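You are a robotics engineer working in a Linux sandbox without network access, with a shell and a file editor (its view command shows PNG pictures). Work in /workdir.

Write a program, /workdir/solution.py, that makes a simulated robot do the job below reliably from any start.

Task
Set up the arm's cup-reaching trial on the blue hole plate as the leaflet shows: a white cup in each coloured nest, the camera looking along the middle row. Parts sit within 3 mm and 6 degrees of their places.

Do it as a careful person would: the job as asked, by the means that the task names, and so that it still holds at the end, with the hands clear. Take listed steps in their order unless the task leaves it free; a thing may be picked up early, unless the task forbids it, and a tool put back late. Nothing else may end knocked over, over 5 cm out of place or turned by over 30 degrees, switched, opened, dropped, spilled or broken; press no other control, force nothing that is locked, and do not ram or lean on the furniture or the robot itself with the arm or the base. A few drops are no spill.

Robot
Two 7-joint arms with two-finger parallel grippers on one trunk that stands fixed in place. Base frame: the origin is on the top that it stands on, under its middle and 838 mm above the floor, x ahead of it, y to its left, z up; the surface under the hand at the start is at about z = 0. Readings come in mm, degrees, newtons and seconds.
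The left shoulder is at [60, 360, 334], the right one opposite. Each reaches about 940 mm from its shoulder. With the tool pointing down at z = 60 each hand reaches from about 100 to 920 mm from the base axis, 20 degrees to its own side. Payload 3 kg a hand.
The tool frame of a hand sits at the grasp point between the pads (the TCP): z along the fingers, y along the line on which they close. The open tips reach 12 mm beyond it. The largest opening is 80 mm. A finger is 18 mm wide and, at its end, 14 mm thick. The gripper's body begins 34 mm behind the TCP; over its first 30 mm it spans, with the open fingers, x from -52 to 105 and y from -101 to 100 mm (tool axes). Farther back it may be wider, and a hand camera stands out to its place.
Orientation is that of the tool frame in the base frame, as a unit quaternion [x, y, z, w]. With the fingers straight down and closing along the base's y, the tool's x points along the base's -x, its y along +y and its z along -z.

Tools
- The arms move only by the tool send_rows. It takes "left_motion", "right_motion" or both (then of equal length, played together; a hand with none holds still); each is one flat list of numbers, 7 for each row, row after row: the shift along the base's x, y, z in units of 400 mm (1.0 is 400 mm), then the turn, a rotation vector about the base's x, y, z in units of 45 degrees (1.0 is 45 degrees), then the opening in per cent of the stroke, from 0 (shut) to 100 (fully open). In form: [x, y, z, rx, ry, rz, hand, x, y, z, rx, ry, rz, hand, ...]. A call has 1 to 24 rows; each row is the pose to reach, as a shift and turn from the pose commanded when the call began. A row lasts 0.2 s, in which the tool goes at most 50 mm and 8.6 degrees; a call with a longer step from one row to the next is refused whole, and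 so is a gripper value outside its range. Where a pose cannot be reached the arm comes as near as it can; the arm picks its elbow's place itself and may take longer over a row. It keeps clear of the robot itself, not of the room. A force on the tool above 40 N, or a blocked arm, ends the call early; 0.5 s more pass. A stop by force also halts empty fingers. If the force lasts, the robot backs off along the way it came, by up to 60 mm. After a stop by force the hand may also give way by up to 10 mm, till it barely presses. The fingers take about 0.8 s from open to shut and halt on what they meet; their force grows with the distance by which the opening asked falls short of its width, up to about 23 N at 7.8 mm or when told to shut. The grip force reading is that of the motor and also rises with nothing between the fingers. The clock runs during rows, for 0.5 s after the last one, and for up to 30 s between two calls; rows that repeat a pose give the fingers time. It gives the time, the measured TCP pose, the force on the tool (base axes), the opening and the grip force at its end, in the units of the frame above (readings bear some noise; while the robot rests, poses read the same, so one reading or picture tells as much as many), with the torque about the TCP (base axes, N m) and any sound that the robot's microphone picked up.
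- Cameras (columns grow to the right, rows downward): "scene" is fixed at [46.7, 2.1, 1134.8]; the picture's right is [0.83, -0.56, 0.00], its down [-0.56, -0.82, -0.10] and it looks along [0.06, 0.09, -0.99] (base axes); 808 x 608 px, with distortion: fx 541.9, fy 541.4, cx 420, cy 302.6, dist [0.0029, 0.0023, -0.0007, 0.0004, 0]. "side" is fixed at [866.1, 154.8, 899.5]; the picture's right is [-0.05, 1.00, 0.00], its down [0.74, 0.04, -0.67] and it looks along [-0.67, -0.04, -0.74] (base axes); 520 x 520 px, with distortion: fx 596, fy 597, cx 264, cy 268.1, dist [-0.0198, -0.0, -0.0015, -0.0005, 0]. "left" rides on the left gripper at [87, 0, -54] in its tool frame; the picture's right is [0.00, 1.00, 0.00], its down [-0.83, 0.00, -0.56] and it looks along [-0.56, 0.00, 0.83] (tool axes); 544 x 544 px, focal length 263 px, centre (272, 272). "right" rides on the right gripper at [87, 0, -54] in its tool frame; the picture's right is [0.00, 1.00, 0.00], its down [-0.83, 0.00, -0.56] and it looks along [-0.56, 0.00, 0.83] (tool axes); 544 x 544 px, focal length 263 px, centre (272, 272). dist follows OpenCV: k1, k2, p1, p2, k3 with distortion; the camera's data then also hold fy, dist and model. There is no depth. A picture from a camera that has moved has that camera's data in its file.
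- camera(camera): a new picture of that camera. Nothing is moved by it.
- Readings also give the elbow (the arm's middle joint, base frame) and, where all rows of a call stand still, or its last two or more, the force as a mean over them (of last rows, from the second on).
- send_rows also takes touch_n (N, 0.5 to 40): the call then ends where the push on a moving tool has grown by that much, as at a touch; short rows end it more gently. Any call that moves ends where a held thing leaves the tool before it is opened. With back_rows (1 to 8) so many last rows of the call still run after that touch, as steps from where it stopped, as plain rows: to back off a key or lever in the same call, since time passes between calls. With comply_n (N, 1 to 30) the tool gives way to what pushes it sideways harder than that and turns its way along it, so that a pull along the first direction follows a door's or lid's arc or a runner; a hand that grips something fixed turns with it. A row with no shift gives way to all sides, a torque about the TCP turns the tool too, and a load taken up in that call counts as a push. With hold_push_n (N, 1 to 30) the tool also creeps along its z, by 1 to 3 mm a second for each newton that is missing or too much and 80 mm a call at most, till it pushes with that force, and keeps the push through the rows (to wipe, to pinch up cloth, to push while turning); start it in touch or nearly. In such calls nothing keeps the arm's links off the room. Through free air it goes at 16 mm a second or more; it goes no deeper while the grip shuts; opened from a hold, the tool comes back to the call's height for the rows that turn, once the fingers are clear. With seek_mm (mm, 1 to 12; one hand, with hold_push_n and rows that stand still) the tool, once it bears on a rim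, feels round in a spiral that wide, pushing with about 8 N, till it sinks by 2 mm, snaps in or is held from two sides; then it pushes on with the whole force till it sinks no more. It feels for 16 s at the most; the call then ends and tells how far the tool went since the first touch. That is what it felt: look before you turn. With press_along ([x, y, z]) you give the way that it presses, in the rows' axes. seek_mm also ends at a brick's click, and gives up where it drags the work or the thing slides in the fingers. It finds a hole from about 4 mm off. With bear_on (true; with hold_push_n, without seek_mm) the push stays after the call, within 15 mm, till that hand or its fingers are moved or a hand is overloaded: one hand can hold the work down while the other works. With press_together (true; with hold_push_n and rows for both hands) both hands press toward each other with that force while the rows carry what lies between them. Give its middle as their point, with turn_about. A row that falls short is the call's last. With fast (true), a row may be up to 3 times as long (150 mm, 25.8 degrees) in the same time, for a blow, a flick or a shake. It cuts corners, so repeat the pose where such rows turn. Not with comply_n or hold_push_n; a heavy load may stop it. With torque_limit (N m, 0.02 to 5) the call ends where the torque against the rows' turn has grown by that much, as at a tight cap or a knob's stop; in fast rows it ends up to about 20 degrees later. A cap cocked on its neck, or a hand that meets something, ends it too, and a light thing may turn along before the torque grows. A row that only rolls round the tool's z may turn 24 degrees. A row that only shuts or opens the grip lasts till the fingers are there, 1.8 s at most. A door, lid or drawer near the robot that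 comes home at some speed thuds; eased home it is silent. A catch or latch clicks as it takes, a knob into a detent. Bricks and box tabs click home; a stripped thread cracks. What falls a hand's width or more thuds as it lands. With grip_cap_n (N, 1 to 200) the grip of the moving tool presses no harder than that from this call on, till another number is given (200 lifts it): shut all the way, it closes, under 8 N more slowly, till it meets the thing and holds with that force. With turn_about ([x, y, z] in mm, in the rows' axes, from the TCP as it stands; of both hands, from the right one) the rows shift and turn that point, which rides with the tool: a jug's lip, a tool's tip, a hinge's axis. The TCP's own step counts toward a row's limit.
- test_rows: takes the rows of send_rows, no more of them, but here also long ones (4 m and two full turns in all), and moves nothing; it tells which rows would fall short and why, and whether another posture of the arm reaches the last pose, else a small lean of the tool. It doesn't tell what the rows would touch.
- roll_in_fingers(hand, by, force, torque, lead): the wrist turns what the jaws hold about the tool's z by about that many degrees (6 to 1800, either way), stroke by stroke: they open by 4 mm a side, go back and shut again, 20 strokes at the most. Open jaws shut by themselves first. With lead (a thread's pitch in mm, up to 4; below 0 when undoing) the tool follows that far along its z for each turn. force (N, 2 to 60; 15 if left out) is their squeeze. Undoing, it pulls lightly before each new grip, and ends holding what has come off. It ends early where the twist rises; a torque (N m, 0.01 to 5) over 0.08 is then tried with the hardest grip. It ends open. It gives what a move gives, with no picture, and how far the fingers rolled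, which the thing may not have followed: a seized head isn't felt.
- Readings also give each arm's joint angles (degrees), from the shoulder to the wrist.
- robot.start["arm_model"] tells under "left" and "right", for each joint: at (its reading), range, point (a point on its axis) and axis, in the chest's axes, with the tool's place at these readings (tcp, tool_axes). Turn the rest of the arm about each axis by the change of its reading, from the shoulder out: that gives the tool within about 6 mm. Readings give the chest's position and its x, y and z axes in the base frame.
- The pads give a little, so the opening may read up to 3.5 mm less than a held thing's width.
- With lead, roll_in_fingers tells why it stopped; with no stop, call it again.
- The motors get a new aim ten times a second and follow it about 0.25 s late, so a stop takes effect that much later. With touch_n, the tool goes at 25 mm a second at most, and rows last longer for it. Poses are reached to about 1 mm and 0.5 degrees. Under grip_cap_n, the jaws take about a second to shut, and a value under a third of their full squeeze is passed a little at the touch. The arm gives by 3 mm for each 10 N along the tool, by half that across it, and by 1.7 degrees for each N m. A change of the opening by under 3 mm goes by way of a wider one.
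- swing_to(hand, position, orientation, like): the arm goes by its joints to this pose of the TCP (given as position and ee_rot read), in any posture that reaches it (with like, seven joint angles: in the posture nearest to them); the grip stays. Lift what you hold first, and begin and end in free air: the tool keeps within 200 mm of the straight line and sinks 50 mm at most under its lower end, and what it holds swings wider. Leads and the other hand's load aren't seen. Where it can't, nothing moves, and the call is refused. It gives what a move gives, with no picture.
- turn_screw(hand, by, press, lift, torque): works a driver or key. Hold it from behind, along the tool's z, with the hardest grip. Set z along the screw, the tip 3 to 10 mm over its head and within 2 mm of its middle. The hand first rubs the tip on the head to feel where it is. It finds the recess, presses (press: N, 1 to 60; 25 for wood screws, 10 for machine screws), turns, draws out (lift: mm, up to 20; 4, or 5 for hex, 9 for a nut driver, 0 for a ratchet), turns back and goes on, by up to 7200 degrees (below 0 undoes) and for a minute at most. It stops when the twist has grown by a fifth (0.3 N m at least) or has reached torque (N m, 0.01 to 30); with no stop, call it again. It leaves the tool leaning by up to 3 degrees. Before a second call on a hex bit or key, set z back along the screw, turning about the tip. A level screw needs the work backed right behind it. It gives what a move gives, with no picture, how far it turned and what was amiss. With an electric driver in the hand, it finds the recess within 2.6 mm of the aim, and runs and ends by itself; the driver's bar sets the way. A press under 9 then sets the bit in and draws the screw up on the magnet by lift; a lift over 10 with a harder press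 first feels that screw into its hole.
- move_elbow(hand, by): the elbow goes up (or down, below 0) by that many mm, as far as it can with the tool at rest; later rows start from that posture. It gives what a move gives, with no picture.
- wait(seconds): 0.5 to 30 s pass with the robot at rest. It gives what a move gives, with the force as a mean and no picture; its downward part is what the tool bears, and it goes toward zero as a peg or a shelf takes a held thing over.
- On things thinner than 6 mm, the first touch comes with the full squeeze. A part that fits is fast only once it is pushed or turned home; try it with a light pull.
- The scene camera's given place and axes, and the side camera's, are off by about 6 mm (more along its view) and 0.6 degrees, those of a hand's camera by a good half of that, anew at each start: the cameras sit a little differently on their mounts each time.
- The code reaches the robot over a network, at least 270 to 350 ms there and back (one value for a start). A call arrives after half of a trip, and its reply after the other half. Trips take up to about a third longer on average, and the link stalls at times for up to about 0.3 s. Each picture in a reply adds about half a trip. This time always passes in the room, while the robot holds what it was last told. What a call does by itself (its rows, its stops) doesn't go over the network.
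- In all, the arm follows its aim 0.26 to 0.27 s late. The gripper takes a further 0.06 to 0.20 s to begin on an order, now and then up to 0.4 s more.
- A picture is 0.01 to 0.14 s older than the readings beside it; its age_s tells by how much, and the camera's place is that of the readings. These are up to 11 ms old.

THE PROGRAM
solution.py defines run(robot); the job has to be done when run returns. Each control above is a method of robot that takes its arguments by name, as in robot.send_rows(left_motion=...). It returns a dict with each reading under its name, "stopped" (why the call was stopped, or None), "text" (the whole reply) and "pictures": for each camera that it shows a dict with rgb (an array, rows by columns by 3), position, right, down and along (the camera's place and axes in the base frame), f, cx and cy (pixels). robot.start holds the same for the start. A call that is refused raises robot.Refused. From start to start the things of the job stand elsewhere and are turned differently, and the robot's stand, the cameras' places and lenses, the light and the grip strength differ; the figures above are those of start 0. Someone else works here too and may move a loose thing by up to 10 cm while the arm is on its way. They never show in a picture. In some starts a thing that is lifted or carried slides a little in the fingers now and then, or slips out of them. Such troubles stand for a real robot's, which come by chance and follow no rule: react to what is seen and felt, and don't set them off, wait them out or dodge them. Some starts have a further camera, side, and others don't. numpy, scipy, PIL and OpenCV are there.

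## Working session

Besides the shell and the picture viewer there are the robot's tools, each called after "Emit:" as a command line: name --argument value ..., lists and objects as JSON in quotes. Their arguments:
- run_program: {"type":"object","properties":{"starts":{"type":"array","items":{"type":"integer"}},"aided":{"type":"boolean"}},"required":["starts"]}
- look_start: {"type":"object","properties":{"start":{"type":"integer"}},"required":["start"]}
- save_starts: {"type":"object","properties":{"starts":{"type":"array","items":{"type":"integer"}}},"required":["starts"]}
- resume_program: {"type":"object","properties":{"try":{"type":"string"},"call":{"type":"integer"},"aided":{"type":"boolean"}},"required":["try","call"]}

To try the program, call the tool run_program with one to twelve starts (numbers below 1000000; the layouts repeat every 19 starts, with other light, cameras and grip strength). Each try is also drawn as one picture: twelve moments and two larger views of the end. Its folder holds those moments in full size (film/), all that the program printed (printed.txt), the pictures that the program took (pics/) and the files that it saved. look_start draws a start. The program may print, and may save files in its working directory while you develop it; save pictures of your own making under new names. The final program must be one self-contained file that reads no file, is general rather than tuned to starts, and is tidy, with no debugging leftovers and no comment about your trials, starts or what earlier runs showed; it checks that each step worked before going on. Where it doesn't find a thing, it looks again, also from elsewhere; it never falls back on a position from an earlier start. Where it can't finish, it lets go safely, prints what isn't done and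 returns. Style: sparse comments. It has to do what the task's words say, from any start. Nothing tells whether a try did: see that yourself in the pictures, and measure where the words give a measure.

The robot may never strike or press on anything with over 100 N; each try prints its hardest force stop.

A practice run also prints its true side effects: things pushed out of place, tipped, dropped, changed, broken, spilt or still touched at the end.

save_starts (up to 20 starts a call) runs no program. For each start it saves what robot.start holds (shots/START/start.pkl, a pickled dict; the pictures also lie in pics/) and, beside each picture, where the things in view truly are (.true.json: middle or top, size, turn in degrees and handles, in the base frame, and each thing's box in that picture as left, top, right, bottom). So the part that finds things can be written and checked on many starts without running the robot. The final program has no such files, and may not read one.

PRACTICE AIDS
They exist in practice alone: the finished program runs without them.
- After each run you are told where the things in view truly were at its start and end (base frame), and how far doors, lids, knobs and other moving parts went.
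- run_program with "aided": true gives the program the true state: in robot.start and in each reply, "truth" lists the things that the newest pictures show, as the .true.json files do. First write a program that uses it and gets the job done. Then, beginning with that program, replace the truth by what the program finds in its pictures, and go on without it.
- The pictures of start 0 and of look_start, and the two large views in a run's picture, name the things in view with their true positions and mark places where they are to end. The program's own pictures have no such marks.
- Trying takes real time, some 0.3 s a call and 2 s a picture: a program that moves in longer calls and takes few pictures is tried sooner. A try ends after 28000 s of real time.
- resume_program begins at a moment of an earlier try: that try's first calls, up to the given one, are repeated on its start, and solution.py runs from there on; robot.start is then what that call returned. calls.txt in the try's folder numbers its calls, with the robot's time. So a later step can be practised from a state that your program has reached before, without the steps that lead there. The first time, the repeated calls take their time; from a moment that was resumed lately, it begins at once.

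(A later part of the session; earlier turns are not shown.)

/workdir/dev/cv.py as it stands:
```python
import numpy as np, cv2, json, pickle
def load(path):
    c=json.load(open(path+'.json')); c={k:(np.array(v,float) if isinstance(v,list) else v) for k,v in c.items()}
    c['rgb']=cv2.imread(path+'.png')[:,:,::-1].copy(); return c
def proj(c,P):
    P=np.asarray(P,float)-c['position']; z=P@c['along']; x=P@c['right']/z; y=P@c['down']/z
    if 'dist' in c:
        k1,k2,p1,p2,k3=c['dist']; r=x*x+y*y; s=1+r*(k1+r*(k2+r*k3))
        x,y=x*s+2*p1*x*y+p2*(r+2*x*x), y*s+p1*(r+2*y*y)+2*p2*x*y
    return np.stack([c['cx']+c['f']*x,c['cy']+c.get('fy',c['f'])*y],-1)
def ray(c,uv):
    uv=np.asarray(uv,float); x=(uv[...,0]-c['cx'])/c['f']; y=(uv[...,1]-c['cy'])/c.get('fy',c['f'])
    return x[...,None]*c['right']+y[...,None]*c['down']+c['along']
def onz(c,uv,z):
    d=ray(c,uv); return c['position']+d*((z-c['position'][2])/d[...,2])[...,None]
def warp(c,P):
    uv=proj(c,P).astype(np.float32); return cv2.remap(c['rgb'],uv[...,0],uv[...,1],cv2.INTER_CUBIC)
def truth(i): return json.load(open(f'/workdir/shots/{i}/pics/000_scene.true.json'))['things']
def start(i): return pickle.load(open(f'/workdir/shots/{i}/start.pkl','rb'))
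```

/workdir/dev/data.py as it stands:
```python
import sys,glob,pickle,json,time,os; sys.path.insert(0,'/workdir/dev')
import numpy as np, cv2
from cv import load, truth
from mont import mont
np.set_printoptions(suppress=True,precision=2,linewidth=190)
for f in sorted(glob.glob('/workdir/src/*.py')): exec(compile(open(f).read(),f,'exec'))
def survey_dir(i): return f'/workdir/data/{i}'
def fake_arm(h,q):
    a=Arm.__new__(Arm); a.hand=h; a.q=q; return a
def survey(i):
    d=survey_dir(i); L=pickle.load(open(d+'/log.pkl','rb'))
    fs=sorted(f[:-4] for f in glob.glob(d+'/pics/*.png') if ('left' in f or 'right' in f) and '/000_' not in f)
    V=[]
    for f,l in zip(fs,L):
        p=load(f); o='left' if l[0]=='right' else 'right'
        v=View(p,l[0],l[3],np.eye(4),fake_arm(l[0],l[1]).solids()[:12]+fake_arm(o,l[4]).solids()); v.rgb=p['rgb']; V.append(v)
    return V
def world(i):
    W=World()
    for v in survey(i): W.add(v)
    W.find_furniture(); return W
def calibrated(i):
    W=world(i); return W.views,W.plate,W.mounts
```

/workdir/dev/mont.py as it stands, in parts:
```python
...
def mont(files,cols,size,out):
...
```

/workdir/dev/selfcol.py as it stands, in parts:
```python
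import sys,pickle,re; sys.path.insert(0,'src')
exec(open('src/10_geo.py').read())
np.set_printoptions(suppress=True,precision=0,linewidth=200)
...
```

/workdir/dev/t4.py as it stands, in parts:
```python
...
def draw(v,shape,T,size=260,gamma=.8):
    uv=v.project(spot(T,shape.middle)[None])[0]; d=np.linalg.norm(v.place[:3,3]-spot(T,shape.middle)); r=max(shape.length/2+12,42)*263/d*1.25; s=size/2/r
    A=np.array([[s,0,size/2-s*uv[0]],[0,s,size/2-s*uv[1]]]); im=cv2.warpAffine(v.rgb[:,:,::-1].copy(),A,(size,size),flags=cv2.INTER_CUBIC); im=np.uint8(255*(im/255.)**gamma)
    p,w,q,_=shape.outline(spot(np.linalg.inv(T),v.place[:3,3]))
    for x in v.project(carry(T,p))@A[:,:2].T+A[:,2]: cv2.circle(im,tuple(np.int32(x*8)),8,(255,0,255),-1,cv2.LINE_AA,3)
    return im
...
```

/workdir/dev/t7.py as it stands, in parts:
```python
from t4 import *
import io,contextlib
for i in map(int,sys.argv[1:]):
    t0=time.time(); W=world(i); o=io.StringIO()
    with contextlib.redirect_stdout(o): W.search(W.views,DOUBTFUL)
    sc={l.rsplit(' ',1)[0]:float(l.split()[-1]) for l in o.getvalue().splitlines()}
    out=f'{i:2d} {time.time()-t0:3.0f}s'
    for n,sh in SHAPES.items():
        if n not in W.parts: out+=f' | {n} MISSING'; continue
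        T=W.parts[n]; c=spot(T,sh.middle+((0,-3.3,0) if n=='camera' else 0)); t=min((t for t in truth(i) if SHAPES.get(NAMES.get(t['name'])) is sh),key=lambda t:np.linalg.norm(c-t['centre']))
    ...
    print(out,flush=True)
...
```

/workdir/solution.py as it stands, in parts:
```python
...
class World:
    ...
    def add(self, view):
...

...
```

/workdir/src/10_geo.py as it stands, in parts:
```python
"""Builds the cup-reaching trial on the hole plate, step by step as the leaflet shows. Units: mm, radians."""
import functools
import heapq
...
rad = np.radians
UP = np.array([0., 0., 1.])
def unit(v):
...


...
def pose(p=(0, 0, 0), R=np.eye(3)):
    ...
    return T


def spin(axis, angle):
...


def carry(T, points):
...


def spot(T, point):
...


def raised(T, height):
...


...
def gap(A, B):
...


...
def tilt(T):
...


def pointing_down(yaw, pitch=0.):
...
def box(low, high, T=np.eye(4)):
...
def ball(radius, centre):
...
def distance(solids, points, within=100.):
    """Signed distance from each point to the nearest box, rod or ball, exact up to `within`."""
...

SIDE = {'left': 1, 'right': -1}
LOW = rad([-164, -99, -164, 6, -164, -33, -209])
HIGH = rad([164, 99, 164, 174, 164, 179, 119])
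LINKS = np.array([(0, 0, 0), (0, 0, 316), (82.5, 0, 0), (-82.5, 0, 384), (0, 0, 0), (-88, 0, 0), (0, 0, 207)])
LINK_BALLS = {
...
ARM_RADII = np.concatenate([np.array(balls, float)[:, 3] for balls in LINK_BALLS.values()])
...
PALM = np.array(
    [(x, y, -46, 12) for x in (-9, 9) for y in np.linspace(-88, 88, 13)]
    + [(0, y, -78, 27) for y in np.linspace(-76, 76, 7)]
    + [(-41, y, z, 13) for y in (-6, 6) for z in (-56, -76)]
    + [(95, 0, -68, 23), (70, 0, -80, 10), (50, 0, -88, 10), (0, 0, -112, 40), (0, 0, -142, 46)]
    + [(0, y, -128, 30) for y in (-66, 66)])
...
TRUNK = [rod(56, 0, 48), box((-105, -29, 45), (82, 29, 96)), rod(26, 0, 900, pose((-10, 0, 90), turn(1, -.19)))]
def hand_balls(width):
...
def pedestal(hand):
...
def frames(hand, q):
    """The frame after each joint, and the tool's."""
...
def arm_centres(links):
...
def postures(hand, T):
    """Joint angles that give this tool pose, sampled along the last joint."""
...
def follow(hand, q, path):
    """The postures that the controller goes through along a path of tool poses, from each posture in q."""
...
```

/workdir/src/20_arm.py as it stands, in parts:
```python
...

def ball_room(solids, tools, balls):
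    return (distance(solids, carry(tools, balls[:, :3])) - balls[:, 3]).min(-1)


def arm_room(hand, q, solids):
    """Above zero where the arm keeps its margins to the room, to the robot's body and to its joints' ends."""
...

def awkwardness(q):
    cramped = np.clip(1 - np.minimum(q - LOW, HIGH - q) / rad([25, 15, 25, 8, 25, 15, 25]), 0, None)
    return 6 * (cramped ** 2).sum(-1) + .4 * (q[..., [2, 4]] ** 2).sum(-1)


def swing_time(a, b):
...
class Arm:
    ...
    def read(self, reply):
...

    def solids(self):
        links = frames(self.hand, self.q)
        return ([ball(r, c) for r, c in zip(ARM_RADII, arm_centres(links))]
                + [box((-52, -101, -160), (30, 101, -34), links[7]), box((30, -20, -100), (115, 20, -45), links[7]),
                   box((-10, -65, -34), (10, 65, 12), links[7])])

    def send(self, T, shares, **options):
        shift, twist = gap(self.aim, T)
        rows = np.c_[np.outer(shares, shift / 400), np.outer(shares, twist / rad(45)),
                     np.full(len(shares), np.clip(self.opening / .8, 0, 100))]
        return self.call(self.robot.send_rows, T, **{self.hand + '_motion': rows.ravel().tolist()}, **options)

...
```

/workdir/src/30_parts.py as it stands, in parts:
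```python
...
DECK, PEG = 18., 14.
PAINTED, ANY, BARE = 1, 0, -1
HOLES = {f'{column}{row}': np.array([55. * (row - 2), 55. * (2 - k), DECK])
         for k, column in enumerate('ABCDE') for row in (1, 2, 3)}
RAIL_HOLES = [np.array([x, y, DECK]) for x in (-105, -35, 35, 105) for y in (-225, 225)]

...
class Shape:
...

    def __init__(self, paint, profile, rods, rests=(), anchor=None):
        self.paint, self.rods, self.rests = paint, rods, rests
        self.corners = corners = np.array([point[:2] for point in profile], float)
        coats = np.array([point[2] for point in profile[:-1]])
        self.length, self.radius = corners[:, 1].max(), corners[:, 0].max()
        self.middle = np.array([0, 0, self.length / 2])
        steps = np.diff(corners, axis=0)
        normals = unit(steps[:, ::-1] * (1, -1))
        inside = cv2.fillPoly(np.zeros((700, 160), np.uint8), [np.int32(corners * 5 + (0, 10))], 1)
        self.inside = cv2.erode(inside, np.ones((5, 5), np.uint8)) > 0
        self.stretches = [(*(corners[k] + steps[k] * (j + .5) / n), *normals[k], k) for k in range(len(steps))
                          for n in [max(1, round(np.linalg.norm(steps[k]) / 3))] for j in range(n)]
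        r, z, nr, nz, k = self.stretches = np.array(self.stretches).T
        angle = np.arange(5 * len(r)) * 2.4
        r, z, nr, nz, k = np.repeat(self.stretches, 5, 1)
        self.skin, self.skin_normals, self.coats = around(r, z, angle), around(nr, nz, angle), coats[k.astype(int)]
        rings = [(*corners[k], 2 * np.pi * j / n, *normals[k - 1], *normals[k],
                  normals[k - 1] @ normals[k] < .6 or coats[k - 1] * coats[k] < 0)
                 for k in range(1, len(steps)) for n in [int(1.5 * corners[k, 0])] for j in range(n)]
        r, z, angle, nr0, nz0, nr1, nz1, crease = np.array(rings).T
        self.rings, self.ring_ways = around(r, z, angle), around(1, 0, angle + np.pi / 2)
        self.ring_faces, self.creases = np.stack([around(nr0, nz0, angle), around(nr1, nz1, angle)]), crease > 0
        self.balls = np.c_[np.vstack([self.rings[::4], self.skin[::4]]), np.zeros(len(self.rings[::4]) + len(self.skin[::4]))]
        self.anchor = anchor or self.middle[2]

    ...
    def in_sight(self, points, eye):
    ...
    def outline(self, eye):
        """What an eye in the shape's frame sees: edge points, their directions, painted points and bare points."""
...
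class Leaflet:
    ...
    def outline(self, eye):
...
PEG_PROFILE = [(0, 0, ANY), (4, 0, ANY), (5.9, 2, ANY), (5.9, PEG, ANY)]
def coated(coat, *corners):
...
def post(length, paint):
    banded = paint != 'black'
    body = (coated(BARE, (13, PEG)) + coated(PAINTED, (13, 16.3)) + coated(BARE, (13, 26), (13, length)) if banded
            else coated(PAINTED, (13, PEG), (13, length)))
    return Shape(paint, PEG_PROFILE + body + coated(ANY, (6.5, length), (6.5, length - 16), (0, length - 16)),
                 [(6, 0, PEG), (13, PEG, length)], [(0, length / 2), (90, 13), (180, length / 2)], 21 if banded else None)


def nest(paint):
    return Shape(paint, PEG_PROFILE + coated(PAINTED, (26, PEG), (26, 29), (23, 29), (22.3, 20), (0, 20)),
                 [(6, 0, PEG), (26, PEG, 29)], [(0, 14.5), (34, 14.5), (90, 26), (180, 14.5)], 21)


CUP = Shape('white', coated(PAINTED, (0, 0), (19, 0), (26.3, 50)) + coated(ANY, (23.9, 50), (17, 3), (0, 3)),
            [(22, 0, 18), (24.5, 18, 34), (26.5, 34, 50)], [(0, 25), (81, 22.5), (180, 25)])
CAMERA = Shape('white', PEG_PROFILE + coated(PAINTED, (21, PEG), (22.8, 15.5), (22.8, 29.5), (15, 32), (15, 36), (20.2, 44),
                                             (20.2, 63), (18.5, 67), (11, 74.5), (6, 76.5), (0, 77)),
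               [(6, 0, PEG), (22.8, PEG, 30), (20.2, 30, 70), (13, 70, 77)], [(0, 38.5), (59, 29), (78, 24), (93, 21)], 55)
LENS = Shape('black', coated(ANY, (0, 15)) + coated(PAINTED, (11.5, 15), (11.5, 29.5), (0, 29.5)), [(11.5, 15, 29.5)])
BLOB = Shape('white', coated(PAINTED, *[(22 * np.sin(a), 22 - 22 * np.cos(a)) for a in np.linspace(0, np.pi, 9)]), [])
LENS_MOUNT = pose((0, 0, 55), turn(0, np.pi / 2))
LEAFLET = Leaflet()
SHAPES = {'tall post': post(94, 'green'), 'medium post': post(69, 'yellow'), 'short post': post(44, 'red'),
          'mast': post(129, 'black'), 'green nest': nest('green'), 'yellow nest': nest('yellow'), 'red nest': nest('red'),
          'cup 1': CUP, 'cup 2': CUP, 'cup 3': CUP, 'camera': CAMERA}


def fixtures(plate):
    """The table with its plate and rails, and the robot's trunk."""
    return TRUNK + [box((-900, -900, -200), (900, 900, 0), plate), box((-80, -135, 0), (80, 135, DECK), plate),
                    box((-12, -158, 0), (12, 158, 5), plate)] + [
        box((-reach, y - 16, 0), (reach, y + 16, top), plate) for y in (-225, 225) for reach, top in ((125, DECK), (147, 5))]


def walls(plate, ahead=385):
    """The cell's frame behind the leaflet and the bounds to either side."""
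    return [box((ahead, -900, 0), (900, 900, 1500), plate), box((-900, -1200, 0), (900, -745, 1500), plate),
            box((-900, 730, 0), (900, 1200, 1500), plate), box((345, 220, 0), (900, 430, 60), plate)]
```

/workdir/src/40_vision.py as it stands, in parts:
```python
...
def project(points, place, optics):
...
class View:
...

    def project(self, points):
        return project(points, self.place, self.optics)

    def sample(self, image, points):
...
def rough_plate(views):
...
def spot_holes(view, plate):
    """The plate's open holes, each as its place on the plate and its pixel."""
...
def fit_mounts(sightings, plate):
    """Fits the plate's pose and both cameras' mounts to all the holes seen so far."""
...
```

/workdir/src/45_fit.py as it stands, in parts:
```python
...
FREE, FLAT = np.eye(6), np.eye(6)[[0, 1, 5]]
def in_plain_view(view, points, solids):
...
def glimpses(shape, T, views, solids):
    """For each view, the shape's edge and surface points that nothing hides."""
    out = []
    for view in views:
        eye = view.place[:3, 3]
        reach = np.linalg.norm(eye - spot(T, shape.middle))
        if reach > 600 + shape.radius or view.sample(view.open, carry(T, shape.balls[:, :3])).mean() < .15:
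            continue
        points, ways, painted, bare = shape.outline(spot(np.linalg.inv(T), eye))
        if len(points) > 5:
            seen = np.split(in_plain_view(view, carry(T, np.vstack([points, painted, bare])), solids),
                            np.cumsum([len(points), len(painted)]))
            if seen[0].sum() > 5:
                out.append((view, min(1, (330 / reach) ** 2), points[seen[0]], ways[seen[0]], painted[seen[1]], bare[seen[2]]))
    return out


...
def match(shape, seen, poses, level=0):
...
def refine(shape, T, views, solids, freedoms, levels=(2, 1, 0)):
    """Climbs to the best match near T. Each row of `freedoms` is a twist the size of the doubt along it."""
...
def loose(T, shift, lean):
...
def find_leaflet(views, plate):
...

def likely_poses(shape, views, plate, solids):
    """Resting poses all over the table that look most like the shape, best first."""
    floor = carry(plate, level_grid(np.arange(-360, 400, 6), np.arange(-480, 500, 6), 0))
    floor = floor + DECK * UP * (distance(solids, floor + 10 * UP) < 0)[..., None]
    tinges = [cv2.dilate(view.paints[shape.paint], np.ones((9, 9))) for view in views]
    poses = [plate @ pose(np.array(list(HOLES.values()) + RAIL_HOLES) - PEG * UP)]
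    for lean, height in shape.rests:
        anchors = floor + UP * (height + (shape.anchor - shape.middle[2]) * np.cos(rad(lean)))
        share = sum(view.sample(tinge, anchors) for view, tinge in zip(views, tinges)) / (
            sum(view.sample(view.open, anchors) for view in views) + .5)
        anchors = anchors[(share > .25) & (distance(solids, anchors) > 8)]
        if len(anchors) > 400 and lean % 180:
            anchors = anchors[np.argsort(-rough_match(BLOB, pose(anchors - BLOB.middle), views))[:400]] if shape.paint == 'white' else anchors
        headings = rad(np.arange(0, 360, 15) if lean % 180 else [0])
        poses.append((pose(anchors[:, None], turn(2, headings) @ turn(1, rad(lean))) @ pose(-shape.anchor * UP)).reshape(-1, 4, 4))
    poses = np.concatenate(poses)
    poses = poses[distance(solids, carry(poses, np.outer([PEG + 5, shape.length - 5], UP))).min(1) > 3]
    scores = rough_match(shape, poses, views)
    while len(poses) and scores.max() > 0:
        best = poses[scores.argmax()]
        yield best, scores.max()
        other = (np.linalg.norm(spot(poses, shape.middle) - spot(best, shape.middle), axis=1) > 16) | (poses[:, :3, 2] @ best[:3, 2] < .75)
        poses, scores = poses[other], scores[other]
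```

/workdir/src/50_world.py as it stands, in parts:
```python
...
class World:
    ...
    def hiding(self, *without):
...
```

```bash
cd /workdir; export OMP_NUM_THREADS=1 OPENBLAS_NUM_THREADS=1; cat > dev/t12.py <<'E'
from t4 import *
def draw2(v,name,T,size=200):
    im=draw(v,SHAPES[name],T,size)
    if name=='camera':
        shape=CAMERA; uv=v.project(spot(T,shape.middle)[None])[0]; d=np.linalg.norm(v.place[:3,3]-spot(T,shape.middle)); r=max(shape.length/2+12,42)*263/d*1.25; s=size/2/r
        L=T@LENS_MOUNT; p=LENS.outline(spot(np.linalg.inv(L),v.place[:3,3]))[0]
        for x in (v.project(carry(L,p))-uv)*s+size/2: cv2.circle(im,tuple(np.int32(x*8)),6,(0,255,0),-1,cv2.LINE_AA,3)
    return im
if __name__=='__main__':
  ims=[]
  for a in sys.argv[1:]:
    i,name=a.split(':'); i=int(i); W=world(i); _,_,W.parts=pickle.load(open(f'dev/w{i}.pkl','rb')); T=W.parts[name]
    print(a,spot(T,SHAPES[name].middle),T[:3,2])
    g=sorted(glimpses(SHAPES[name],T,W.views,W.hiding(name)),key=lambda g:-g[1])[:8]
    row=[draw2(x[0],name,T) for x in g]; print([round(match(SHAPES[name],[x],T[None])[0],2) for x in g])
    ims+=row+[np.zeros_like(row[0])]*(8-len(row))
  mont(ims,8,(200,200),'dev/m1.png')
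E
python3 dev/t12.py "7:cup 3" "15:cup 3" 7:camera 8:camera 15:camera "18:cup 3"
```

```text
7:cup 3 [680.86 268.72  22.9 ] [ 0.02 -0.99  0.16]
[np.float64(0.54), np.float64(0.22), np.float64(0.2)]
15:cup 3 [679.22 267.44  25.33] [ 0.01 -0.99  0.17]
[np.float64(0.58), np.float64(0.1), np.float64(0.17)]
7:camera [444.12 -47.1   27.87] [ 0.96 -0.16  0.23]
[np.float64(0.47), np.float64(0.54), np.float64(0.41), np.float64(0.28), np.float64(0.45), np.float64(0.35), np.float64(0.45), np.float64(0.45)]
8:camera [452.86  86.34  22.55] [ 1.   -0.08 -0.02]
[np.float64(0.6), np.float64(0.43), np.float64(0.56), np.float64(0.48), np.float64(0.42), np.float64(0.34), np.float64(0.21)]
15:camera [171.12  76.41  22.15] [-1.   -0.04 -0.02]
[np.float64(0.43), np.float64(0.4), np.float64(0.29), np.float64(0.26), np.float64(0.4), np.float64(0.3), np.float64(0.17), np.float64(0.21)]
18:cup 3 [175.6  422.66  25.02] [ 0. -0.  1.]
[np.float64(0.53), np.float64(0.31), np.float64(0.37), np.float64(0.31), np.float64(0.1), np.float64(0.32)]
```

View /workdir/dev/m1.png

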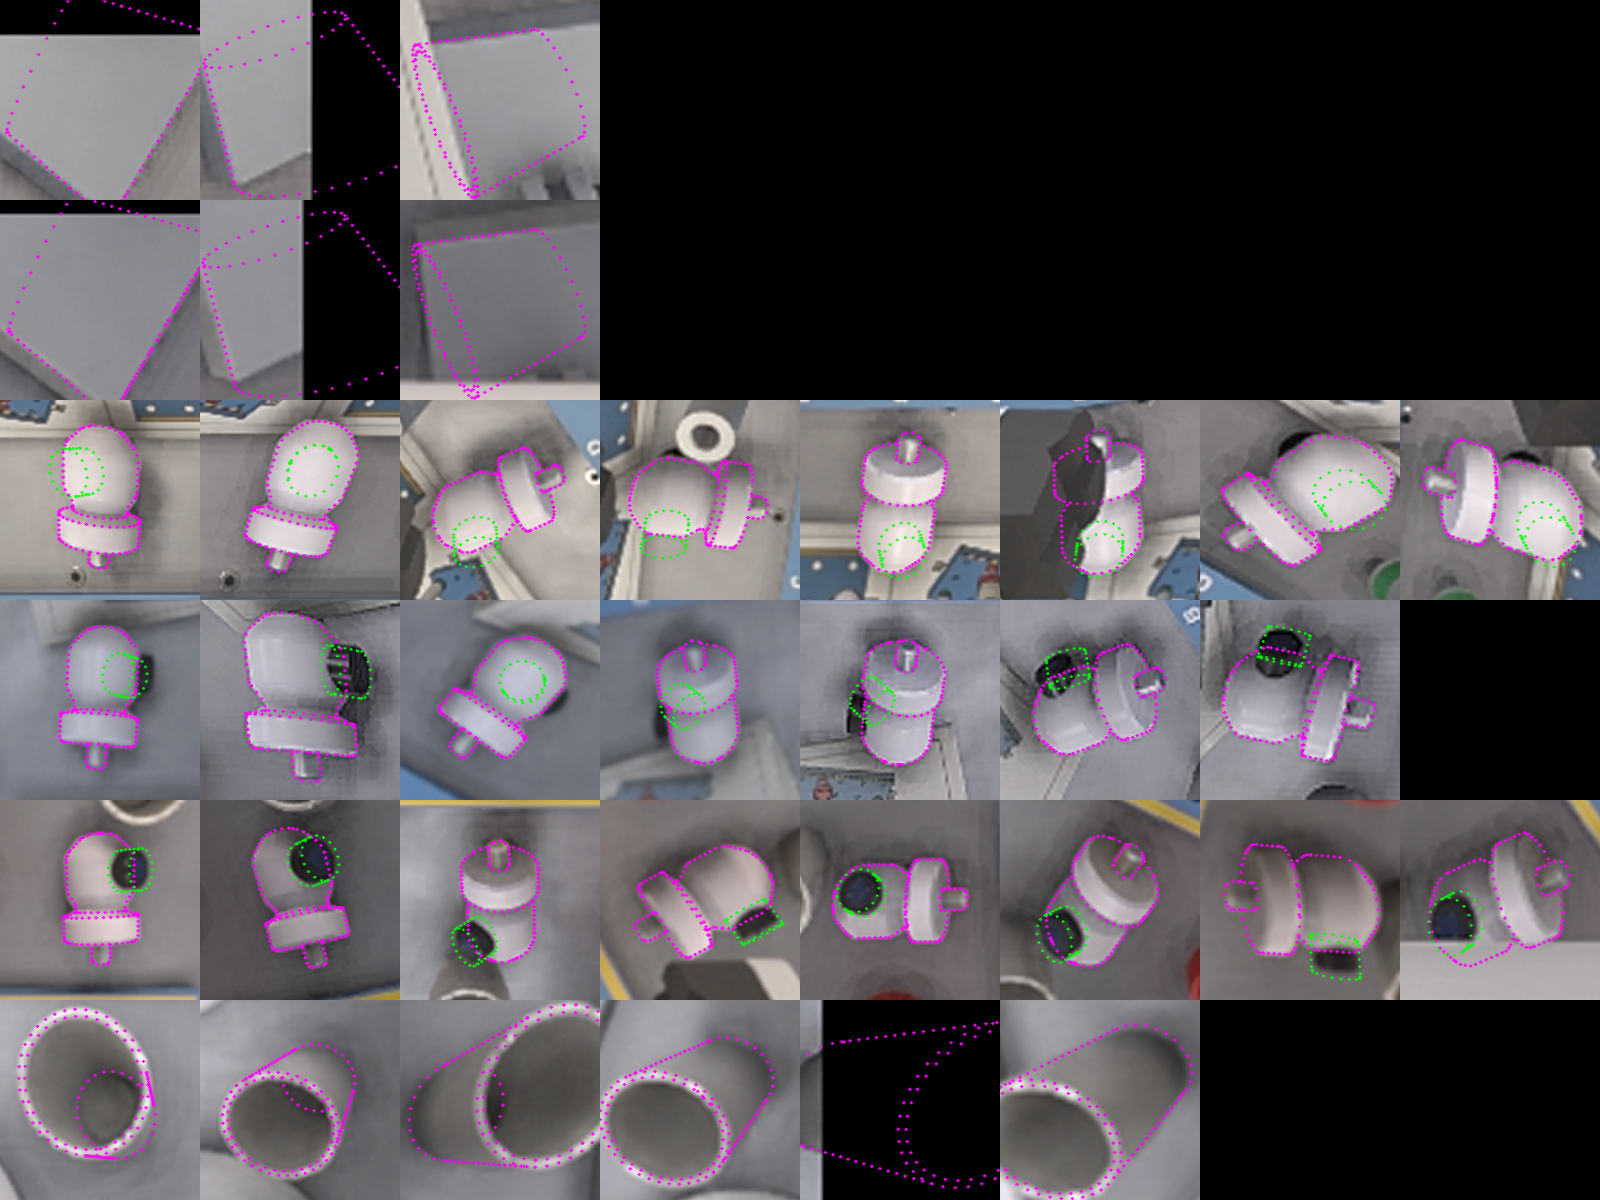

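```bash
cd /workdir; export OMP_NUM_THREADS=1 OPENBLAS_NUM_THREADS=1; cat > src/50_world.py <<'E'


# ---------------------------------------------------------------- what is known of the table

SURE, DOUBTFUL, GONE = .44, .3, .2


def part_solids(name, T):
    return SHAPES[name].solids(T) + (LENS.solids(T @ LENS_MOUNT) if name == 'camera' else [])


def part_balls(name):
    if name != 'camera':
        return SHAPES[name].balls
    return np.vstack([CAMERA.balls, np.c_[carry(LENS_MOUNT, LENS.balls[:, :3]), LENS.balls[:, 3]]])


def aligned(T, axis, pivot):
    """T turned the short way about a point of its own, so that its z lies along the axis."""
    return pose(spot(T, pivot), Rot.align_vectors([axis], [T[:3, 2]])[0].as_matrix() @ T[:3, :3]) @ pose(-pivot)


def dark_area(T, headings, views, solids):
    """For each heading of the lens: how much of it shows dark, less what should and does not."""
    mounts = spin(2, headings) @ LENS_MOUNT
    points = carry(mounts, LENS.skin).reshape(-1, 3)
    normals = carry(pose(R=mounts[:, :3, :3]), LENS.skin_normals * np.hypot(*LENS.skin[:, :2].T)[:, None]).reshape(-1, 3)
    total, placed = 0, carry(T, points)
    for view in views:
        eye = spot(np.linalg.inv(T), view.place[:3, 3])
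        area = (normals * unit(eye - points)).sum(-1).clip(0) * CAMERA.in_sight(points, eye) * in_plain_view(view, placed, solids)
        total += view.weight(T[:3, 3]) * area * (view.sample(view.paints['black'], placed) - .4 * view.sample(view.open, placed))
    return total.reshape(len(headings), -1).sum(1) / 100


def fit_lens(T, views, solids, within=180):
    """Turns the trial camera about its axis to where its lens is seen, and tells how plainly it is."""
    headings = rad(np.linspace(-within, within, 49))
    areas = dark_area(T, headings, views, solids)
    T, headings = T @ spin(2, headings[areas.argmax()]), rad(np.arange(-10, 10.1, .5))
    seen = glimpses(LENS, T @ LENS_MOUNT, views, solids + CAMERA.solids(T))
    lenses = T @ spin(2, headings) @ LENS_MOUNT
    scores = match(LENS, seen, lenses, 1) + match(LENS, seen, lenses) - headings ** 2
    return T @ spin(2, headings[scores.argmax()]), areas.max()


class World:
    def __init__(self):
        self.plate = self.leaflet = None
        self.mounts = {hand: np.eye(4) for hand in SIDE}
        self.parts, self.views, self.sightings = {}, [], []
        self.held = None

    def missing(self):
        return [name for name in SHAPES if name not in self.parts and name != self.held]

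    def loose_solids(self, without):
        return [solid for name, T in self.parts.items() if name not in without for solid in part_solids(name, T)]

    def solids(self, *without):
        """Everything in the way of an arm. What has not been found yet is given ample room."""
        if self.plate is None:
            return TRUNK + walls(pose((210, 60, 0)), 470) + [box((-900, -900, -200), (1100, 900, 268))]
        stand = LEAFLET.solids(self.leaflet) if self.leaflet is not None else [box((130, -400, 0), (500, 400, 268), self.plate)]
        return fixtures(self.plate) + walls(self.plate) + stand + self.loose_solids(without)

    def hiding(self, *without):
        stand = LEAFLET.solids(self.leaflet) if self.leaflet is not None else []
        return (fixtures(self.plate) + walls(self.plate) + pedestal('left') + pedestal('right') + stand
                + self.loose_solids(without))

    def seat(self, step):
        return self.plate @ pose(STEPS[step][1])

    def seats(self, name):
        return [self.seat(step) for step, (kind, _) in enumerate(STEPS) if name.startswith(kind)]

    def calibrate(self, views):
        for view in views:
            holes = spot_holes(view, self.plate)
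            if len(holes) > 2:
                self.sightings.append((view.hand, view.given, view.optics, holes))
        self.plate, self.mounts = fit_mounts(self.sightings, self.plate)
        for view in self.views + views:
            view.place = view.given @ self.mounts[view.hand]

    def find_furniture(self):
        if self.plate is None:
            self.plate = rough_plate(self.views)
            for _ in range(2 if self.plate is not None else 0):
                self.sightings = []
                self.calibrate(self.views)
            if len(self.sightings) < 3:
                self.plate = None
        if self.plate is not None:
            T, score = find_leaflet(self.views, self.plate)
            self.leaflet = T if score > DOUBTFUL else self.leaflet

    def fit(self, name, T, solids):
        """The best pose near T and its score; a pose that floats, sinks in or is hardly in view scores less."""
        shape, views = SHAPES[name], self.views
        T, score = refine(shape, T, views, solids, loose(T, 4, 8))
        seats = [seat for seat in self.seats(name) if np.linalg.norm(gap(T, seat)[0]) < 6]
        if tilt(T) < rad(8):
            T = aligned(T, UP, shape.middle)
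            floors = self.plate[2, 3] + np.array([0, DECK - shape.peg, DECK])
            drops = np.array([seat[2, 3] for seat in seats] or floors) - T[2, 3]
            drop = drops[np.abs(drops).argmin()]
            T, score = refine(shape, raised(T, drop * (abs(drop) < 3)), views, solids, FLAT[:2], (1, 0))
            score += .03
        if name == 'camera':
            T, area = fit_lens(T, views, solids)
            score += np.clip(.2 * (area - .2), -.1, .05)
        points = part_balls(name)[:, :3]
        points = points[points[:, 2] >= shape.peg] if tilt(T) < .1 and T[2, 3] > 2 else points
        adrift = 0 if seats else abs(distance(solids, carry(T, points)).min())
        sights = sum(weight * view.sample(view.open, carry(T, edge)).mean() for view, weight, edge, *_ in glimpses(shape, T, views, solids))
        return T, score - min(.03 * max(adrift - 2, 0), .2) - .2 * max(1.6 - sights, 0)

    def search(self, least):
        """Checks the known parts in the last survey's pictures, then looks for the others all over the table."""
        for name in reversed([name for name in SHAPES if name in self.parts]):
            if not self.covered(name):
                self.parts[name], score = self.fit(name, self.parts[name], self.hiding(name))
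                if score < DOUBTFUL:
                    del self.parts[name]
        for name in self.missing():
            solids, best = self.hiding(), (None, least)
            guesses = likely_poses(SHAPES[name], self.views, self.plate, self.seats(name), solids)
            for k, T in enumerate(itertools.islice(guesses, 12)):
                if k > 1 and best[1] > SURE:
                    break
                best = max(best, self.fit(name, T, solids), key=lambda fit: fit[1])
            if best[0] is not None:
                self.parts[name] = best[0]
                print('found', name, round(best[1], 2), spot(best[0], SHAPES[name].middle).round(1), np.degrees(tilt(best[0])).round())  #DEV

    def covered(self, name):
        T = self.parts[name]
        return any(np.hypot(*gap(T, other)[0][:2]) < 5 and other[2, 3] > T[2, 3] + 10 for other in self.parts.values())

    def track(self, name, view):
        """Where a close picture shows a known part, with the score, which is None if it is hardly in view."""
        shape, T, solids = SHAPES[name], self.parts[name], self.hiding(name)
        seen = glimpses(shape, T, [view], solids)
        if not seen or seen[0][1] < 1 or view.sample(view.open, carry(T, seen[0][2])).sum() < .7 * len(
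                shape.outline(spot(np.linalg.inv(T), view.place[:3, 3]))[0]):
            return T, None
        return refine(shape, T, [view], solids, FLAT[:2 if tilt(T) < rad(3) else 3] * 1.5, (1, 0))
E
python3 - <<'E'
s=open('src/30_parts.py').read()
s=s.replace("""    def __init__(self, paint, profile, rods, rests=(), anchor=None):
        self.paint, self.rods, self.rests = paint, rods, rests
""","""    def __init__(self, paint, profile, rods, grips=(), rests=(), anchor=None):
        self.paint, self.rods, self.grips, self.rests = paint, rods, grips, rests
        self.peg = PEG if profile[:4] == PEG_PROFILE else 0.
""")
s=s.replace("[(6, 0, PEG), (13, PEG, length)], [(0,","[(6, 0, PEG), (13, PEG, length)], [(26, PEG, length)],\n                 [(0,")
s=s.replace("[(6, 0, PEG), (26, PEG, 29)], [(0,","[(6, 0, PEG), (26, PEG, 29)], [(52, PEG, 29)], [(0,")
s=s.replace("(26.5, 34, 50)], [(0,","(26.5, 34, 50)], [(52, 28, 50)], [(0,")
s=s.replace("(13, 70, 77)], [(0,","(13, 70, 77)], [(45.6, 15, 30), (40.4, 44, 64)],\n               [(0,")
s=s.replace("coated(ANY, (0, 15)) + coated(PAINTED, (11.5, 15), (11.5, 29.5), (0, 29.5))","coated(ANY, (0, 15)) + coated(PAINTED, (11.5, 15), (11.5, 29.5), (0, 29.5))")
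s=s.replace("""'camera': CAMERA}
""","""'camera': CAMERA}
TOWERS = [('short post', 'red nest', 'D1'), ('medium post', 'yellow nest', 'C3'), ('tall post', 'green nest', 'E3')]
NEST_FLOOR = 20


def on_top(name, hole):
    return HOLES[hole] + (SHAPES[name].length - 2 * PEG) * UP


# The leaflet's steps in order: the kind of part, and the place of its foot on the plate.
STEPS = ([(name, HOLES[hole] - PEG * UP) for name, _, hole in TOWERS[::-1]] + [('mast', HOLES['A2'] - PEG * UP)]
         + [(name, on_top(below, hole)) for below, name, hole in TOWERS] + [('camera', on_top('mast', 'A2'))]
         + [('cup', on_top(below, hole) + NEST_FLOOR * UP) for below, _, hole in TOWERS])
""")
open('src/30_parts.py','w').write(s)
s=open('src/40_vision.py').read()
s=s.replace("""    def project(self, points):
""","""    def weight(self, point):
        return min(1, (330 / np.linalg.norm(self.place[:3, 3] - point)) ** 2)

    def project(self, points):
""")
open('src/40_vision.py','w').write(s)
s=open('src/45_fit.py').read()
s=s.replace("def likely_poses(shape, views, plate, solids):","def likely_poses(shape, views, plate, seats, solids):")
s=s.replace("""    poses = [plate @ pose(np.array(list(HOLES.values()) + RAIL_HOLES) - PEG * UP)]
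""","""    poses = [plate @ pose(np.array(list(HOLES.values()) + RAIL_HOLES) - shape.peg * UP), np.array(seats)]
""")
s=s.replace("yield best, scores.max()","yield best")
s=s.replace("""        eye = view.place[:3, 3]
        reach = np.linalg.norm(eye - spot(T, shape.middle))
        if reach > 600""","""        eye, middle = view.place[:3, 3], spot(T, shape.middle)
        if np.linalg.norm(eye - middle) > 600""").replace("min(1, (330 / reach) ** 2), points","view.weight(middle), points")
open('src/45_fit.py','w').write(s)
s=open('dev/data.py').read()
s=s.replace("    for v in survey(i): W.add(v)\n","    W.views=survey(i)\n")
open('dev/data.py','w').write(s)
s=open('dev/t7.py').read()
s=s.replace("W.search(W.views,DOUBTFUL)","W.search(DOUBTFUL)").replace("sc={l.rsplit(' ',1)[0]:float(l.split()[-1]) for l in o.getvalue().splitlines()}","sc={l[6:].split(' [')[0].rsplit(' ',1)[0]:float(l.split(' [')[0].split()[-1]) for l in o.getvalue().splitlines()}")
open('dev/t7.py','w').write(s)
E
(python3 dev/t7.py 0 2 4 6 8 10 12 14 16 18 > /tmp/a.txt 2>&1 &) ; python3 dev/t7.py 1 3 5 7 9 11 13 15 17 >/tmp/b.txt 2>&1; sleep 35; sort -n /tmp/a.txt /tmp/b.txt | cut -c1-8,95-
```

```text
 0  31s .70 1.2 |c1 0.52 0.5 |c2 0.51 0.2 |c3 0.51 0.8 |ca 0.59 0.8 t0 y0.0
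 1  27s  0.8 |c1 0.60 1.3 |c2 0.62 1.8 |c3 0.54 1.4 |ca 0.56 0.8 t0 y0.5
 2  31s .72 0.6 |c1 0.56 1.2 |c2 0.53 1.2 |c3 0.50 0.8 |ca 0.52 0.7 t0 y-0.5
 3  20s .70 1.0 |c1 0.57 0.8 |c2 0.51 1.4 |c3 0.49 1.0 |ca 0.51 0.5 t0 y0.5
 4  24s  1.0 |c1 0.54 0.9 |c2 0.47 0.8 |c3 0.47 0.6 |ca 0.69 0.6 t0 y1.0
 5  31s  0.9 |c1 0.62 1.4 |c2 0.55 3.9 |c3 0.54 0.7 |ca 0.62 0.8 t0 y0.5
 6  21s  0.6 |c1 0.53 0.5 |c2 0.51 0.7 |c3 0.48 0.8 |ca 0.62 0.8 t0 y0.5
 7  24s .73 0.5 |c1 0.48 1.0 |c2 0.48 1.2 |c3 0.43 1.2 |ca 0.50 0.7 t78 y1.5
 8  27s .64 0.9/2d |c1 0.50 0.2 |c2 0.47 0.4 |c3 0.43 3.9 |ca 0.58 1.5/-2d t93 y-9.2
 9  23s  0.7 |c1 0.56 1.1 |c2 0.53 0.6 |c3 0.50 0.1 |ca 0.55 0.9/2d t59 y-1.2
10  24s .66 1.2 |c1 0.61 1.5 |c2 0.59 1.2 |c3 0.54 1.1 |ca 0.62 1.0 t0 y-0.1
11  22s  1.1 |c1 0.56 0.9 |c2 0.52 1.0 |c3 0.47 0.9 |ca 0.59 0.7/-2d t93 y-4.2
12  29s .72 1.0 |c1 0.52 2.1 |c2 0.46 1.0 |c3 0.45 0.8 |ca 0.62 1.0 t0 y0.5
13  22s  0.8/2d |c1 0.62 0.4 |c2 0.51 1.2 |c3 0.50 0.5 |ca 0.57 0.5 t0 y0.0
14  27s  0.6 |c1 0.54 1.6 |c2 0.53 1.3 |c3 0.43 0.9 |ca 0.57 1.1 t0 y0.5
15  28s  0.9 |c1 0.54 3.1 |c2 0.50 0.5 |c3 0.43 0.5 |ca 0.46 0.9/-2d t93 y0.6
16  27s  1.2 |c1 0.60 1.0 |c2 0.48 1.1 |c3 0.48 1.1 |ca 0.52 0.7 t93 y3.0
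17  24s  1.0 |c1 0.57 1.6 |c2 0.49 0.3 |c3 0.47 1.2 |ca 0.51 1.5/-3d t93 y0.8
```

```bash
cd /workdir; export OMP_NUM_THREADS=1 OPENBLAS_NUM_THREADS=1; python3 - <<'E'
s=open('src/50_world.py').read()
old=s[s.index("            floors = self.plate[2, 3]"):s.index("            score += .03")]
new='''            drop = (seats[0][2, 3] if seats else self.floor(shape, T)) - T[2, 3]
            T, score = refine(shape, raised(T, drop * (abs(drop) < (3 if seats else 7))), views, solids, FLAT[:2], (1, 0))
'''
s=s.replace(old,new)
s=s.replace('''    def calibrate(self, views):''','''    def floor(self, shape, T):
        """The height of the foot of a part that stands here: on the table, on the plate or a rail, or in a hole."""
        raised_ground = distance(fixtures(self.plate), T[:3, 3] * (1, 1, 0) + 10 * UP) < 0
        in_hole = np.hypot(*(carry(self.plate, ALL_HOLES) - T[:3, 3])[:, :2].T).min() < 4
        return self.plate[2, 3] + DECK * raised_ground - shape.peg * in_hole

    def calibrate(self, views):''')
open('src/50_world.py','w').write(s)
s=open('src/30_parts.py').read()
s=s.replace("RAIL_HOLES = [np.array([x, y, DECK]) for x in (-105, -35, 35, 105) for y in (-225, 225)]","ALL_HOLES = np.array(list(HOLES.values()) + [(x, y, DECK) for x in (-105, -35, 35, 105) for y in (-225, 225)])")
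open('src/30_parts.py','w').write(s)
s=open('src/45_fit.py').read()
s=s.replace("np.array(list(HOLES.values()) + RAIL_HOLES) - shape.peg","ALL_HOLES - shape.peg")
open('src/45_fit.py','w').write(s)
s=open('src/20_arm.py').read()
old=s[s.index("    def solids(self):"):s.index("    def send(self")]
s=s.replace(old,"")
s=s.replace('''def awkwardness(q):''','''def arm_solids(hand, q, margin=0.):
    links = frames(hand, q)
    solids = ([ball(r, c) for r, c in zip(ARM_RADII, arm_centres(links))] + pedestal(hand)
              + [box((-52, -101, -160), (30, 101, -34), links[7]), box((30, -20, -100), (115, 20, -45), links[7]),
                 box((-10, -65, -34), (10, 65, 12), links[7])])
    return [(T, half + margin) for T, half in solids]


def awkwardness(q):''')
open('src/20_arm.py','w').write(s)
s=open('dev/data.py').read()
s=s.replace("fake_arm(l[0],l[1]).solids()[:12]+fake_arm(o,l[4]).solids()","arm_solids(l[0],l[1])[:12]+arm_solids(o,l[4])")
open('dev/data.py','w').write(s)
s=open('src/10_geo.py').read()
s=s.replace("SIDE = {'left': 1, 'right': -1}\n","SIDE = {'left': 1, 'right': -1}\nOTHER = {'left': 'right', 'right': 'left'}\nPARKED = rad([-18, -33, 0, 139, 0, 72, -18])\n")
open('src/10_geo.py','w').write(s)
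E
cat > src/60_plan.py <<'E'


# ---------------------------------------------------------------- choosing a grasp

STANDOFF, LIFT = 70., 60.
SPINS = spin(2, rad(np.arange(0, 360, 15)))
Plan = collections.namedtuple('Plan', 'cost hand hold width opening entry')


def body_room(shape, holds, balls):
    """How far the hand stays from the part's own turned body."""
    points = carry(holds, balls[:, :3])
    outside = np.hypot(np.hypot(points[..., 0], points[..., 1])[..., None] - shape.stretches[0], points[..., 2:] - shape.stretches[1])
    return (outside.min(-1) - balls[:, 3]).min(-1)


@functools.cache
def grips(shape):
    """Ways to hold the shape, by width: tool poses in its frame that close along its y, and their costs."""
    out = []
    for width, low, high in shape.grips:
        heights = np.linspace(low + 4, high - 4, 2 + int((high - low) / 9))
        pitch, height, back = np.array(list(itertools.product(rad(np.arange(-150, 151, 10)), heights, (0, 4.5)))).T
        holds = pose(np.outer(height, UP), pointing_down(0, pitch)) @ pose(np.outer(-back, UP))
        line = carry(np.linalg.inv(holds), np.outer(np.arange(low + .5, high), UP))
        overlap = ((np.abs(line[..., 0]) < 8) & (line[..., 2] > -6) & (line[..., 2] < 10.5)).sum(1)
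        above_pads = hand_balls(width + 2)[hand_balls(0)[:, 2] < -8]
        usable = (overlap >= 7) & (body_room(shape, holds, above_pads) > 2) & (body_room(shape, holds, PALM) > 8)
        usable &= body_room(shape, holds, hand_balls(width + 2)) > -.5
        lever = np.abs(height - shape.middle[2])
        cost = 2.5 * (1 - overlap / 16).clip(0) + .1 * back + .012 * lever + .1 * (14 - high + height).clip(0) * (np.abs(pitch) < .6)
        out.append((width, holds[usable], cost[usable]))
    return out


def hand_costs(tools, opening, solids, wanted=True):
    """The cost of having the hand at each tool pose, with its straight ways back and up."""
    balls, costs = hand_balls(opening), np.full(tools.shape[:-2], np.inf)
    lean = np.arccos(np.clip(-tools[..., 2, 2], -1, 1))
    live = (lean < rad(86)) & wanted
    room, low = np.zeros((2,) + live.shape)
    table, others = solids[:1], solids[1:]
    low[live] = ball_room(table, tools[live], balls) if live.any() else 0
    live &= low > 2.4
    room[live] = 20
    for move, length in [(backed, 0.)] + [(move, length) for length in (15., 35., 65.) for move in (backed, raised)]:
        if live.any():
            room[live] = np.minimum(room[live], ball_room(others, move(tools[live], length), balls, 70) - .04 * length)
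            live &= room > 2
    costs[live] = ((lean / rad(45)) ** 2 + 3 * (1 - room / 12).clip(0) ** 2 + (1 - low / 8).clip(0))[live]
    return costs


def station(hand, T, solids, near, way_in):
    """The cost and the posture from which the arm goes straight in to T, and can leave back or up."""
    Q = postures(hand, T)
    costs = awkwardness(Q) + .3 * swing_time(Q, near)
    order = np.argsort(costs)[:160:2]
    order = order[arm_room(hand, Q[order], solids) > 0] if len(order) else order
    if not len(order):
        return np.inf, None
    order = order[np.unique(np.linspace(0, 1, 7) ** 2 * (len(order) - 1) // 1).astype(int)]
    ways = {move: follow(hand, Q[order], move(T, np.linspace(0, length, 4)[1:])) for move, length in ((backed, STANDOFF), (raised, LIFT))}
    paths = np.concatenate(list(ways.values()), 1)
    costs = np.where(arm_room(hand, paths, solids).min(1) > 0, costs[order] + .5 * awkwardness(paths).max(1), np.inf)
    return costs.min(), ways[way_in][costs.argmin(), -1]


def beside_arm(hand, solids):
    return solids + arm_solids(OTHER[hand], PARKED, 12)


def cheapest(lower_costs, true_cost, budget):
    """The best of options whose true costs are dear to find and never below the given ones."""
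    best = (np.inf, None)
    for k in np.argsort(lower_costs)[:budget]:
        if lower_costs[k] >= best[0] - .15:
            break
        extra, result = true_cost(k)
        best = min(best, (lower_costs[k] + extra, (k, result)), key=lambda option: option[0])
    return best


def best_station(hand, tools, costs, solids, near, way_in):
    """The cost, and the index and posture, of the best of these tool poses."""
    return cheapest(costs, lambda k: station(hand, tools[k], solids, near, way_in), 48)


def level_spin(T):
    """The turn about a part's axis that brings its y level."""
    return spin(2, np.arctan2(T[2, 1], T[2, 0]) if tilt(T) > .05 else 0.)


def plan_move(name, T, targets, keyed, solids, postures_now, failures):
    """The best grasp that takes a part from T to one of the target poses; with `keyed`, its heading counts."""
    options, spins = [], level_spin(T) @ SPINS
    lens = LENS.solids(T @ LENS_MOUNT) if name == 'camera' else []
    for (width, holds, costs), gap_size in itertools.product(grips(SHAPES[name]), (7, 4)):
        opening = width + 2 * gap_size
        picks = T @ spins @ holds[:, None]
        places = (targets[0] @ spins if keyed else targets) @ holds[:, None]
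        place_costs = hand_costs(places, opening, solids)
        wanted = np.isfinite(place_costs) if keyed else np.isfinite(place_costs).any(1, keepdims=True)
        if lens:
            wanted = wanted & (ball_room(lens, picks, hand_balls(width)) > 3)
        pick_costs = hand_costs(picks, opening, solids + lens, wanted) + costs[:, None] + 1.2 * (gap_size < 7)
        if lens:
            pick_costs += .6 * (1 - picks[..., :3, 0] @ -T[:3, 1])
        for k, j in np.argwhere(np.isfinite(pick_costs)):
            ends = slice(j, j + 1) if keyed else slice(None)
            options += [(pick_costs[k, j] + place_costs[k, ends].min(), hand, spins[j] @ holds[k], width, opening,
                         (width, opening, k, j * keyed), places[k, ends], place_costs[k, ends]) for hand in SIDE]
    known = {}

    def arm_cost(k):
        _, hand, hold, _, _, key, places, place_costs = options[k]
        around_arm = beside_arm(hand, solids)
        cost, entry = station(hand, T @ hold, around_arm, postures_now[hand], backed)
        if cost < np.inf and (hand, key) not in known:
            known[hand, key] = best_station(hand, places, place_costs, around_arm, entry, raised)[0] - place_costs.min()
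        return cost + known.get((hand, key), 0) - .6, entry

    def setback(hand, tool):
        """Long reaches cost a little, and so do grasps like one that has failed."""
        failed = [gap(tool, other) for other_hand, other in failures if other_hand == hand]
        return (.5 * (np.abs(postures_now[hand] - PARKED).max() < .1)
                + sum(3 * np.exp(-twist @ twist * 3 - shift @ shift / 2000) for shift, twist in failed))

    cost, best = cheapest(np.array([option[0] + setback(option[1], T @ option[2]) for option in options]), arm_cost, 900)
    return Plan(cost, *options[best[0]][1:5], best[1]) if cost < np.inf else None
E
python3 - <<'E'
s=open('src/20_arm.py').read()
s=s.replace("""def ball_room(solids, tools, balls):
    return (distance(solids, carry(tools, balls[:, :3])) - balls[:, 3]).min(-1)""","""def ball_room(solids, tools, balls, within=100.):
    return (distance(solids, carry(tools, balls[:, :3]), within) - balls[:, 3]).min(-1)""")
open('src/20_arm.py','w').write(s)
s=open('src/10_geo.py').read()
s=s.replace("import functools","import collections\nimport functools")
open('src/10_geo.py','w').write(s)
s=open('src/30_parts.py').read()
s=s.replace("""    return TRUNK + [box((-900, -900, -200), (900, 900, 0), plate), box((-80, -135, 0), (80, 135, DECK), plate),
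                    box((-12, -158, 0), (12, 158, 5), plate)] + [""","""    return [box((-900, -900, -200), (900, 900, 0), plate), box((-80, -135, 0), (80, 135, DECK), plate),
            box((-12, -158, 0), (12, 158, 5), plate)] + TRUNK + [""").replace("The table with its plate and rails, and the robot's trunk.","The table, which comes first, its plate and rails, and the robot's trunk.")
open('src/30_parts.py','w').write(s)
E
cat > dev/t13.py <<'E'
from data import *
for n in ('short post','tall post','mast','red nest','cup 1','camera'):
    for w,H,c in grips(SHAPES[n]): k=c.argmin(); print(n,w,len(H),H[k,:3,3],H[k,:3,2],c[k].round(2),np.ptp(np.degrees(np.arctan2(H[:,0,2],-H[:,2,2]))))
for i in map(int,sys.argv[1:]):
    W=World(); W.plate,W.leaflet,W.parts=pickle.load(open(f'dev/w{i}.pkl','rb')); now={h:PARKED for h in SIDE}; o=f'{i:2d}'; t0=time.time()
    for k,(kind,_) in enumerate(STEPS):
        name=kind if kind!='cup' else f'cup {k-7}'; T=W.parts[name]; seat=W.seat(k)
        p=plan_move(name,T,seat[None] if name=='camera' else seat@SPINS,name=='camera',W.solids(name),now,[])
        if p is None: o+=f' |{name} NONE'
        else:
            tool=T@p.hold; o+=f' |{name[0]+name[-1]}{p.hand[0].upper()} {p.cost:.1f} {np.degrees(np.arccos(-tool[2,2])):.0f}/{np.degrees(np.arccos(-p.hold[2,2])):.0f}'+('*' if p.opening-p.width<10 else '')
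            now={h:PARKED for h in SIDE}; now[p.hand]=p.entry
        W.parts[name]=seat
    print(o,f'{time.time()-t0:.0f}s',flush=True)
E
python3 dev/t13.py 0 1
```

```text
short post 26 288 [ 0.   0.  23.5] [-0.5   0.    0.87] 0.02 300.0
tall post 26 380 [ 0.  0. 50.] [-0.87  0.    0.5 ] 0.04 300.0
mast 26 447 [ 0.    0.   67.38] [-0.94  0.    0.34] 0.03 300.0
red nest 52 174 [ 0.  0. 18.] [-0.5   0.    0.87] 0.2 300.0
cup 1 52 152 [ 0.    0.   36.67] [-0.98  0.    0.17] 0.14 239.99999999999994
camera 45.6 104 [ 0.   0.  22.5] [-0.64  0.    0.77] 0.35 300.0
camera 40.4 167 [ 0.  0. 52.] [-0.98  0.    0.17] 0.16 219.99999999999997
 0 |ttL 1.4 0/0 |medium post NONE |stL 1.0 0/0 |mtL 0.9 10/10 |rtL 2.4 40/40 |ytL 3.1 27/10 |gtR 3.4 40/40 |caR 2.7 20/20 |c1L 1.3 10/10 |c2L 0.4 10/10 |c3R 1.6 10/10 83s
 1 |ttR 1.0 0/0 |mtL 1.3 0/0 |stL 1.4 10/10 |mtL 0.8 0/0 |rtR 2.0 nan/0 |ytR 2.4 20/20 |gtR 2.7 20/20 |caR 2.9 10/10 |c1R 1.3 0/0 |c2R 0.8 10/10 |c3R 1.1 nan/0 103s/workdir/dev/t13.py:11: RuntimeWarning: invalid value encountered in arccos
  tool=T@p.hold; o+=f' |{name[0]+name[-1]}{p.hand[0].upper()} {p.cost:.1f} {np.degrees(np.arccos(-tool[2,2])):.0f}/{np.degrees(np.arccos(-p.hold[2,2])):.0f}'+('*' if p.opening-p.width<10 else '')
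```

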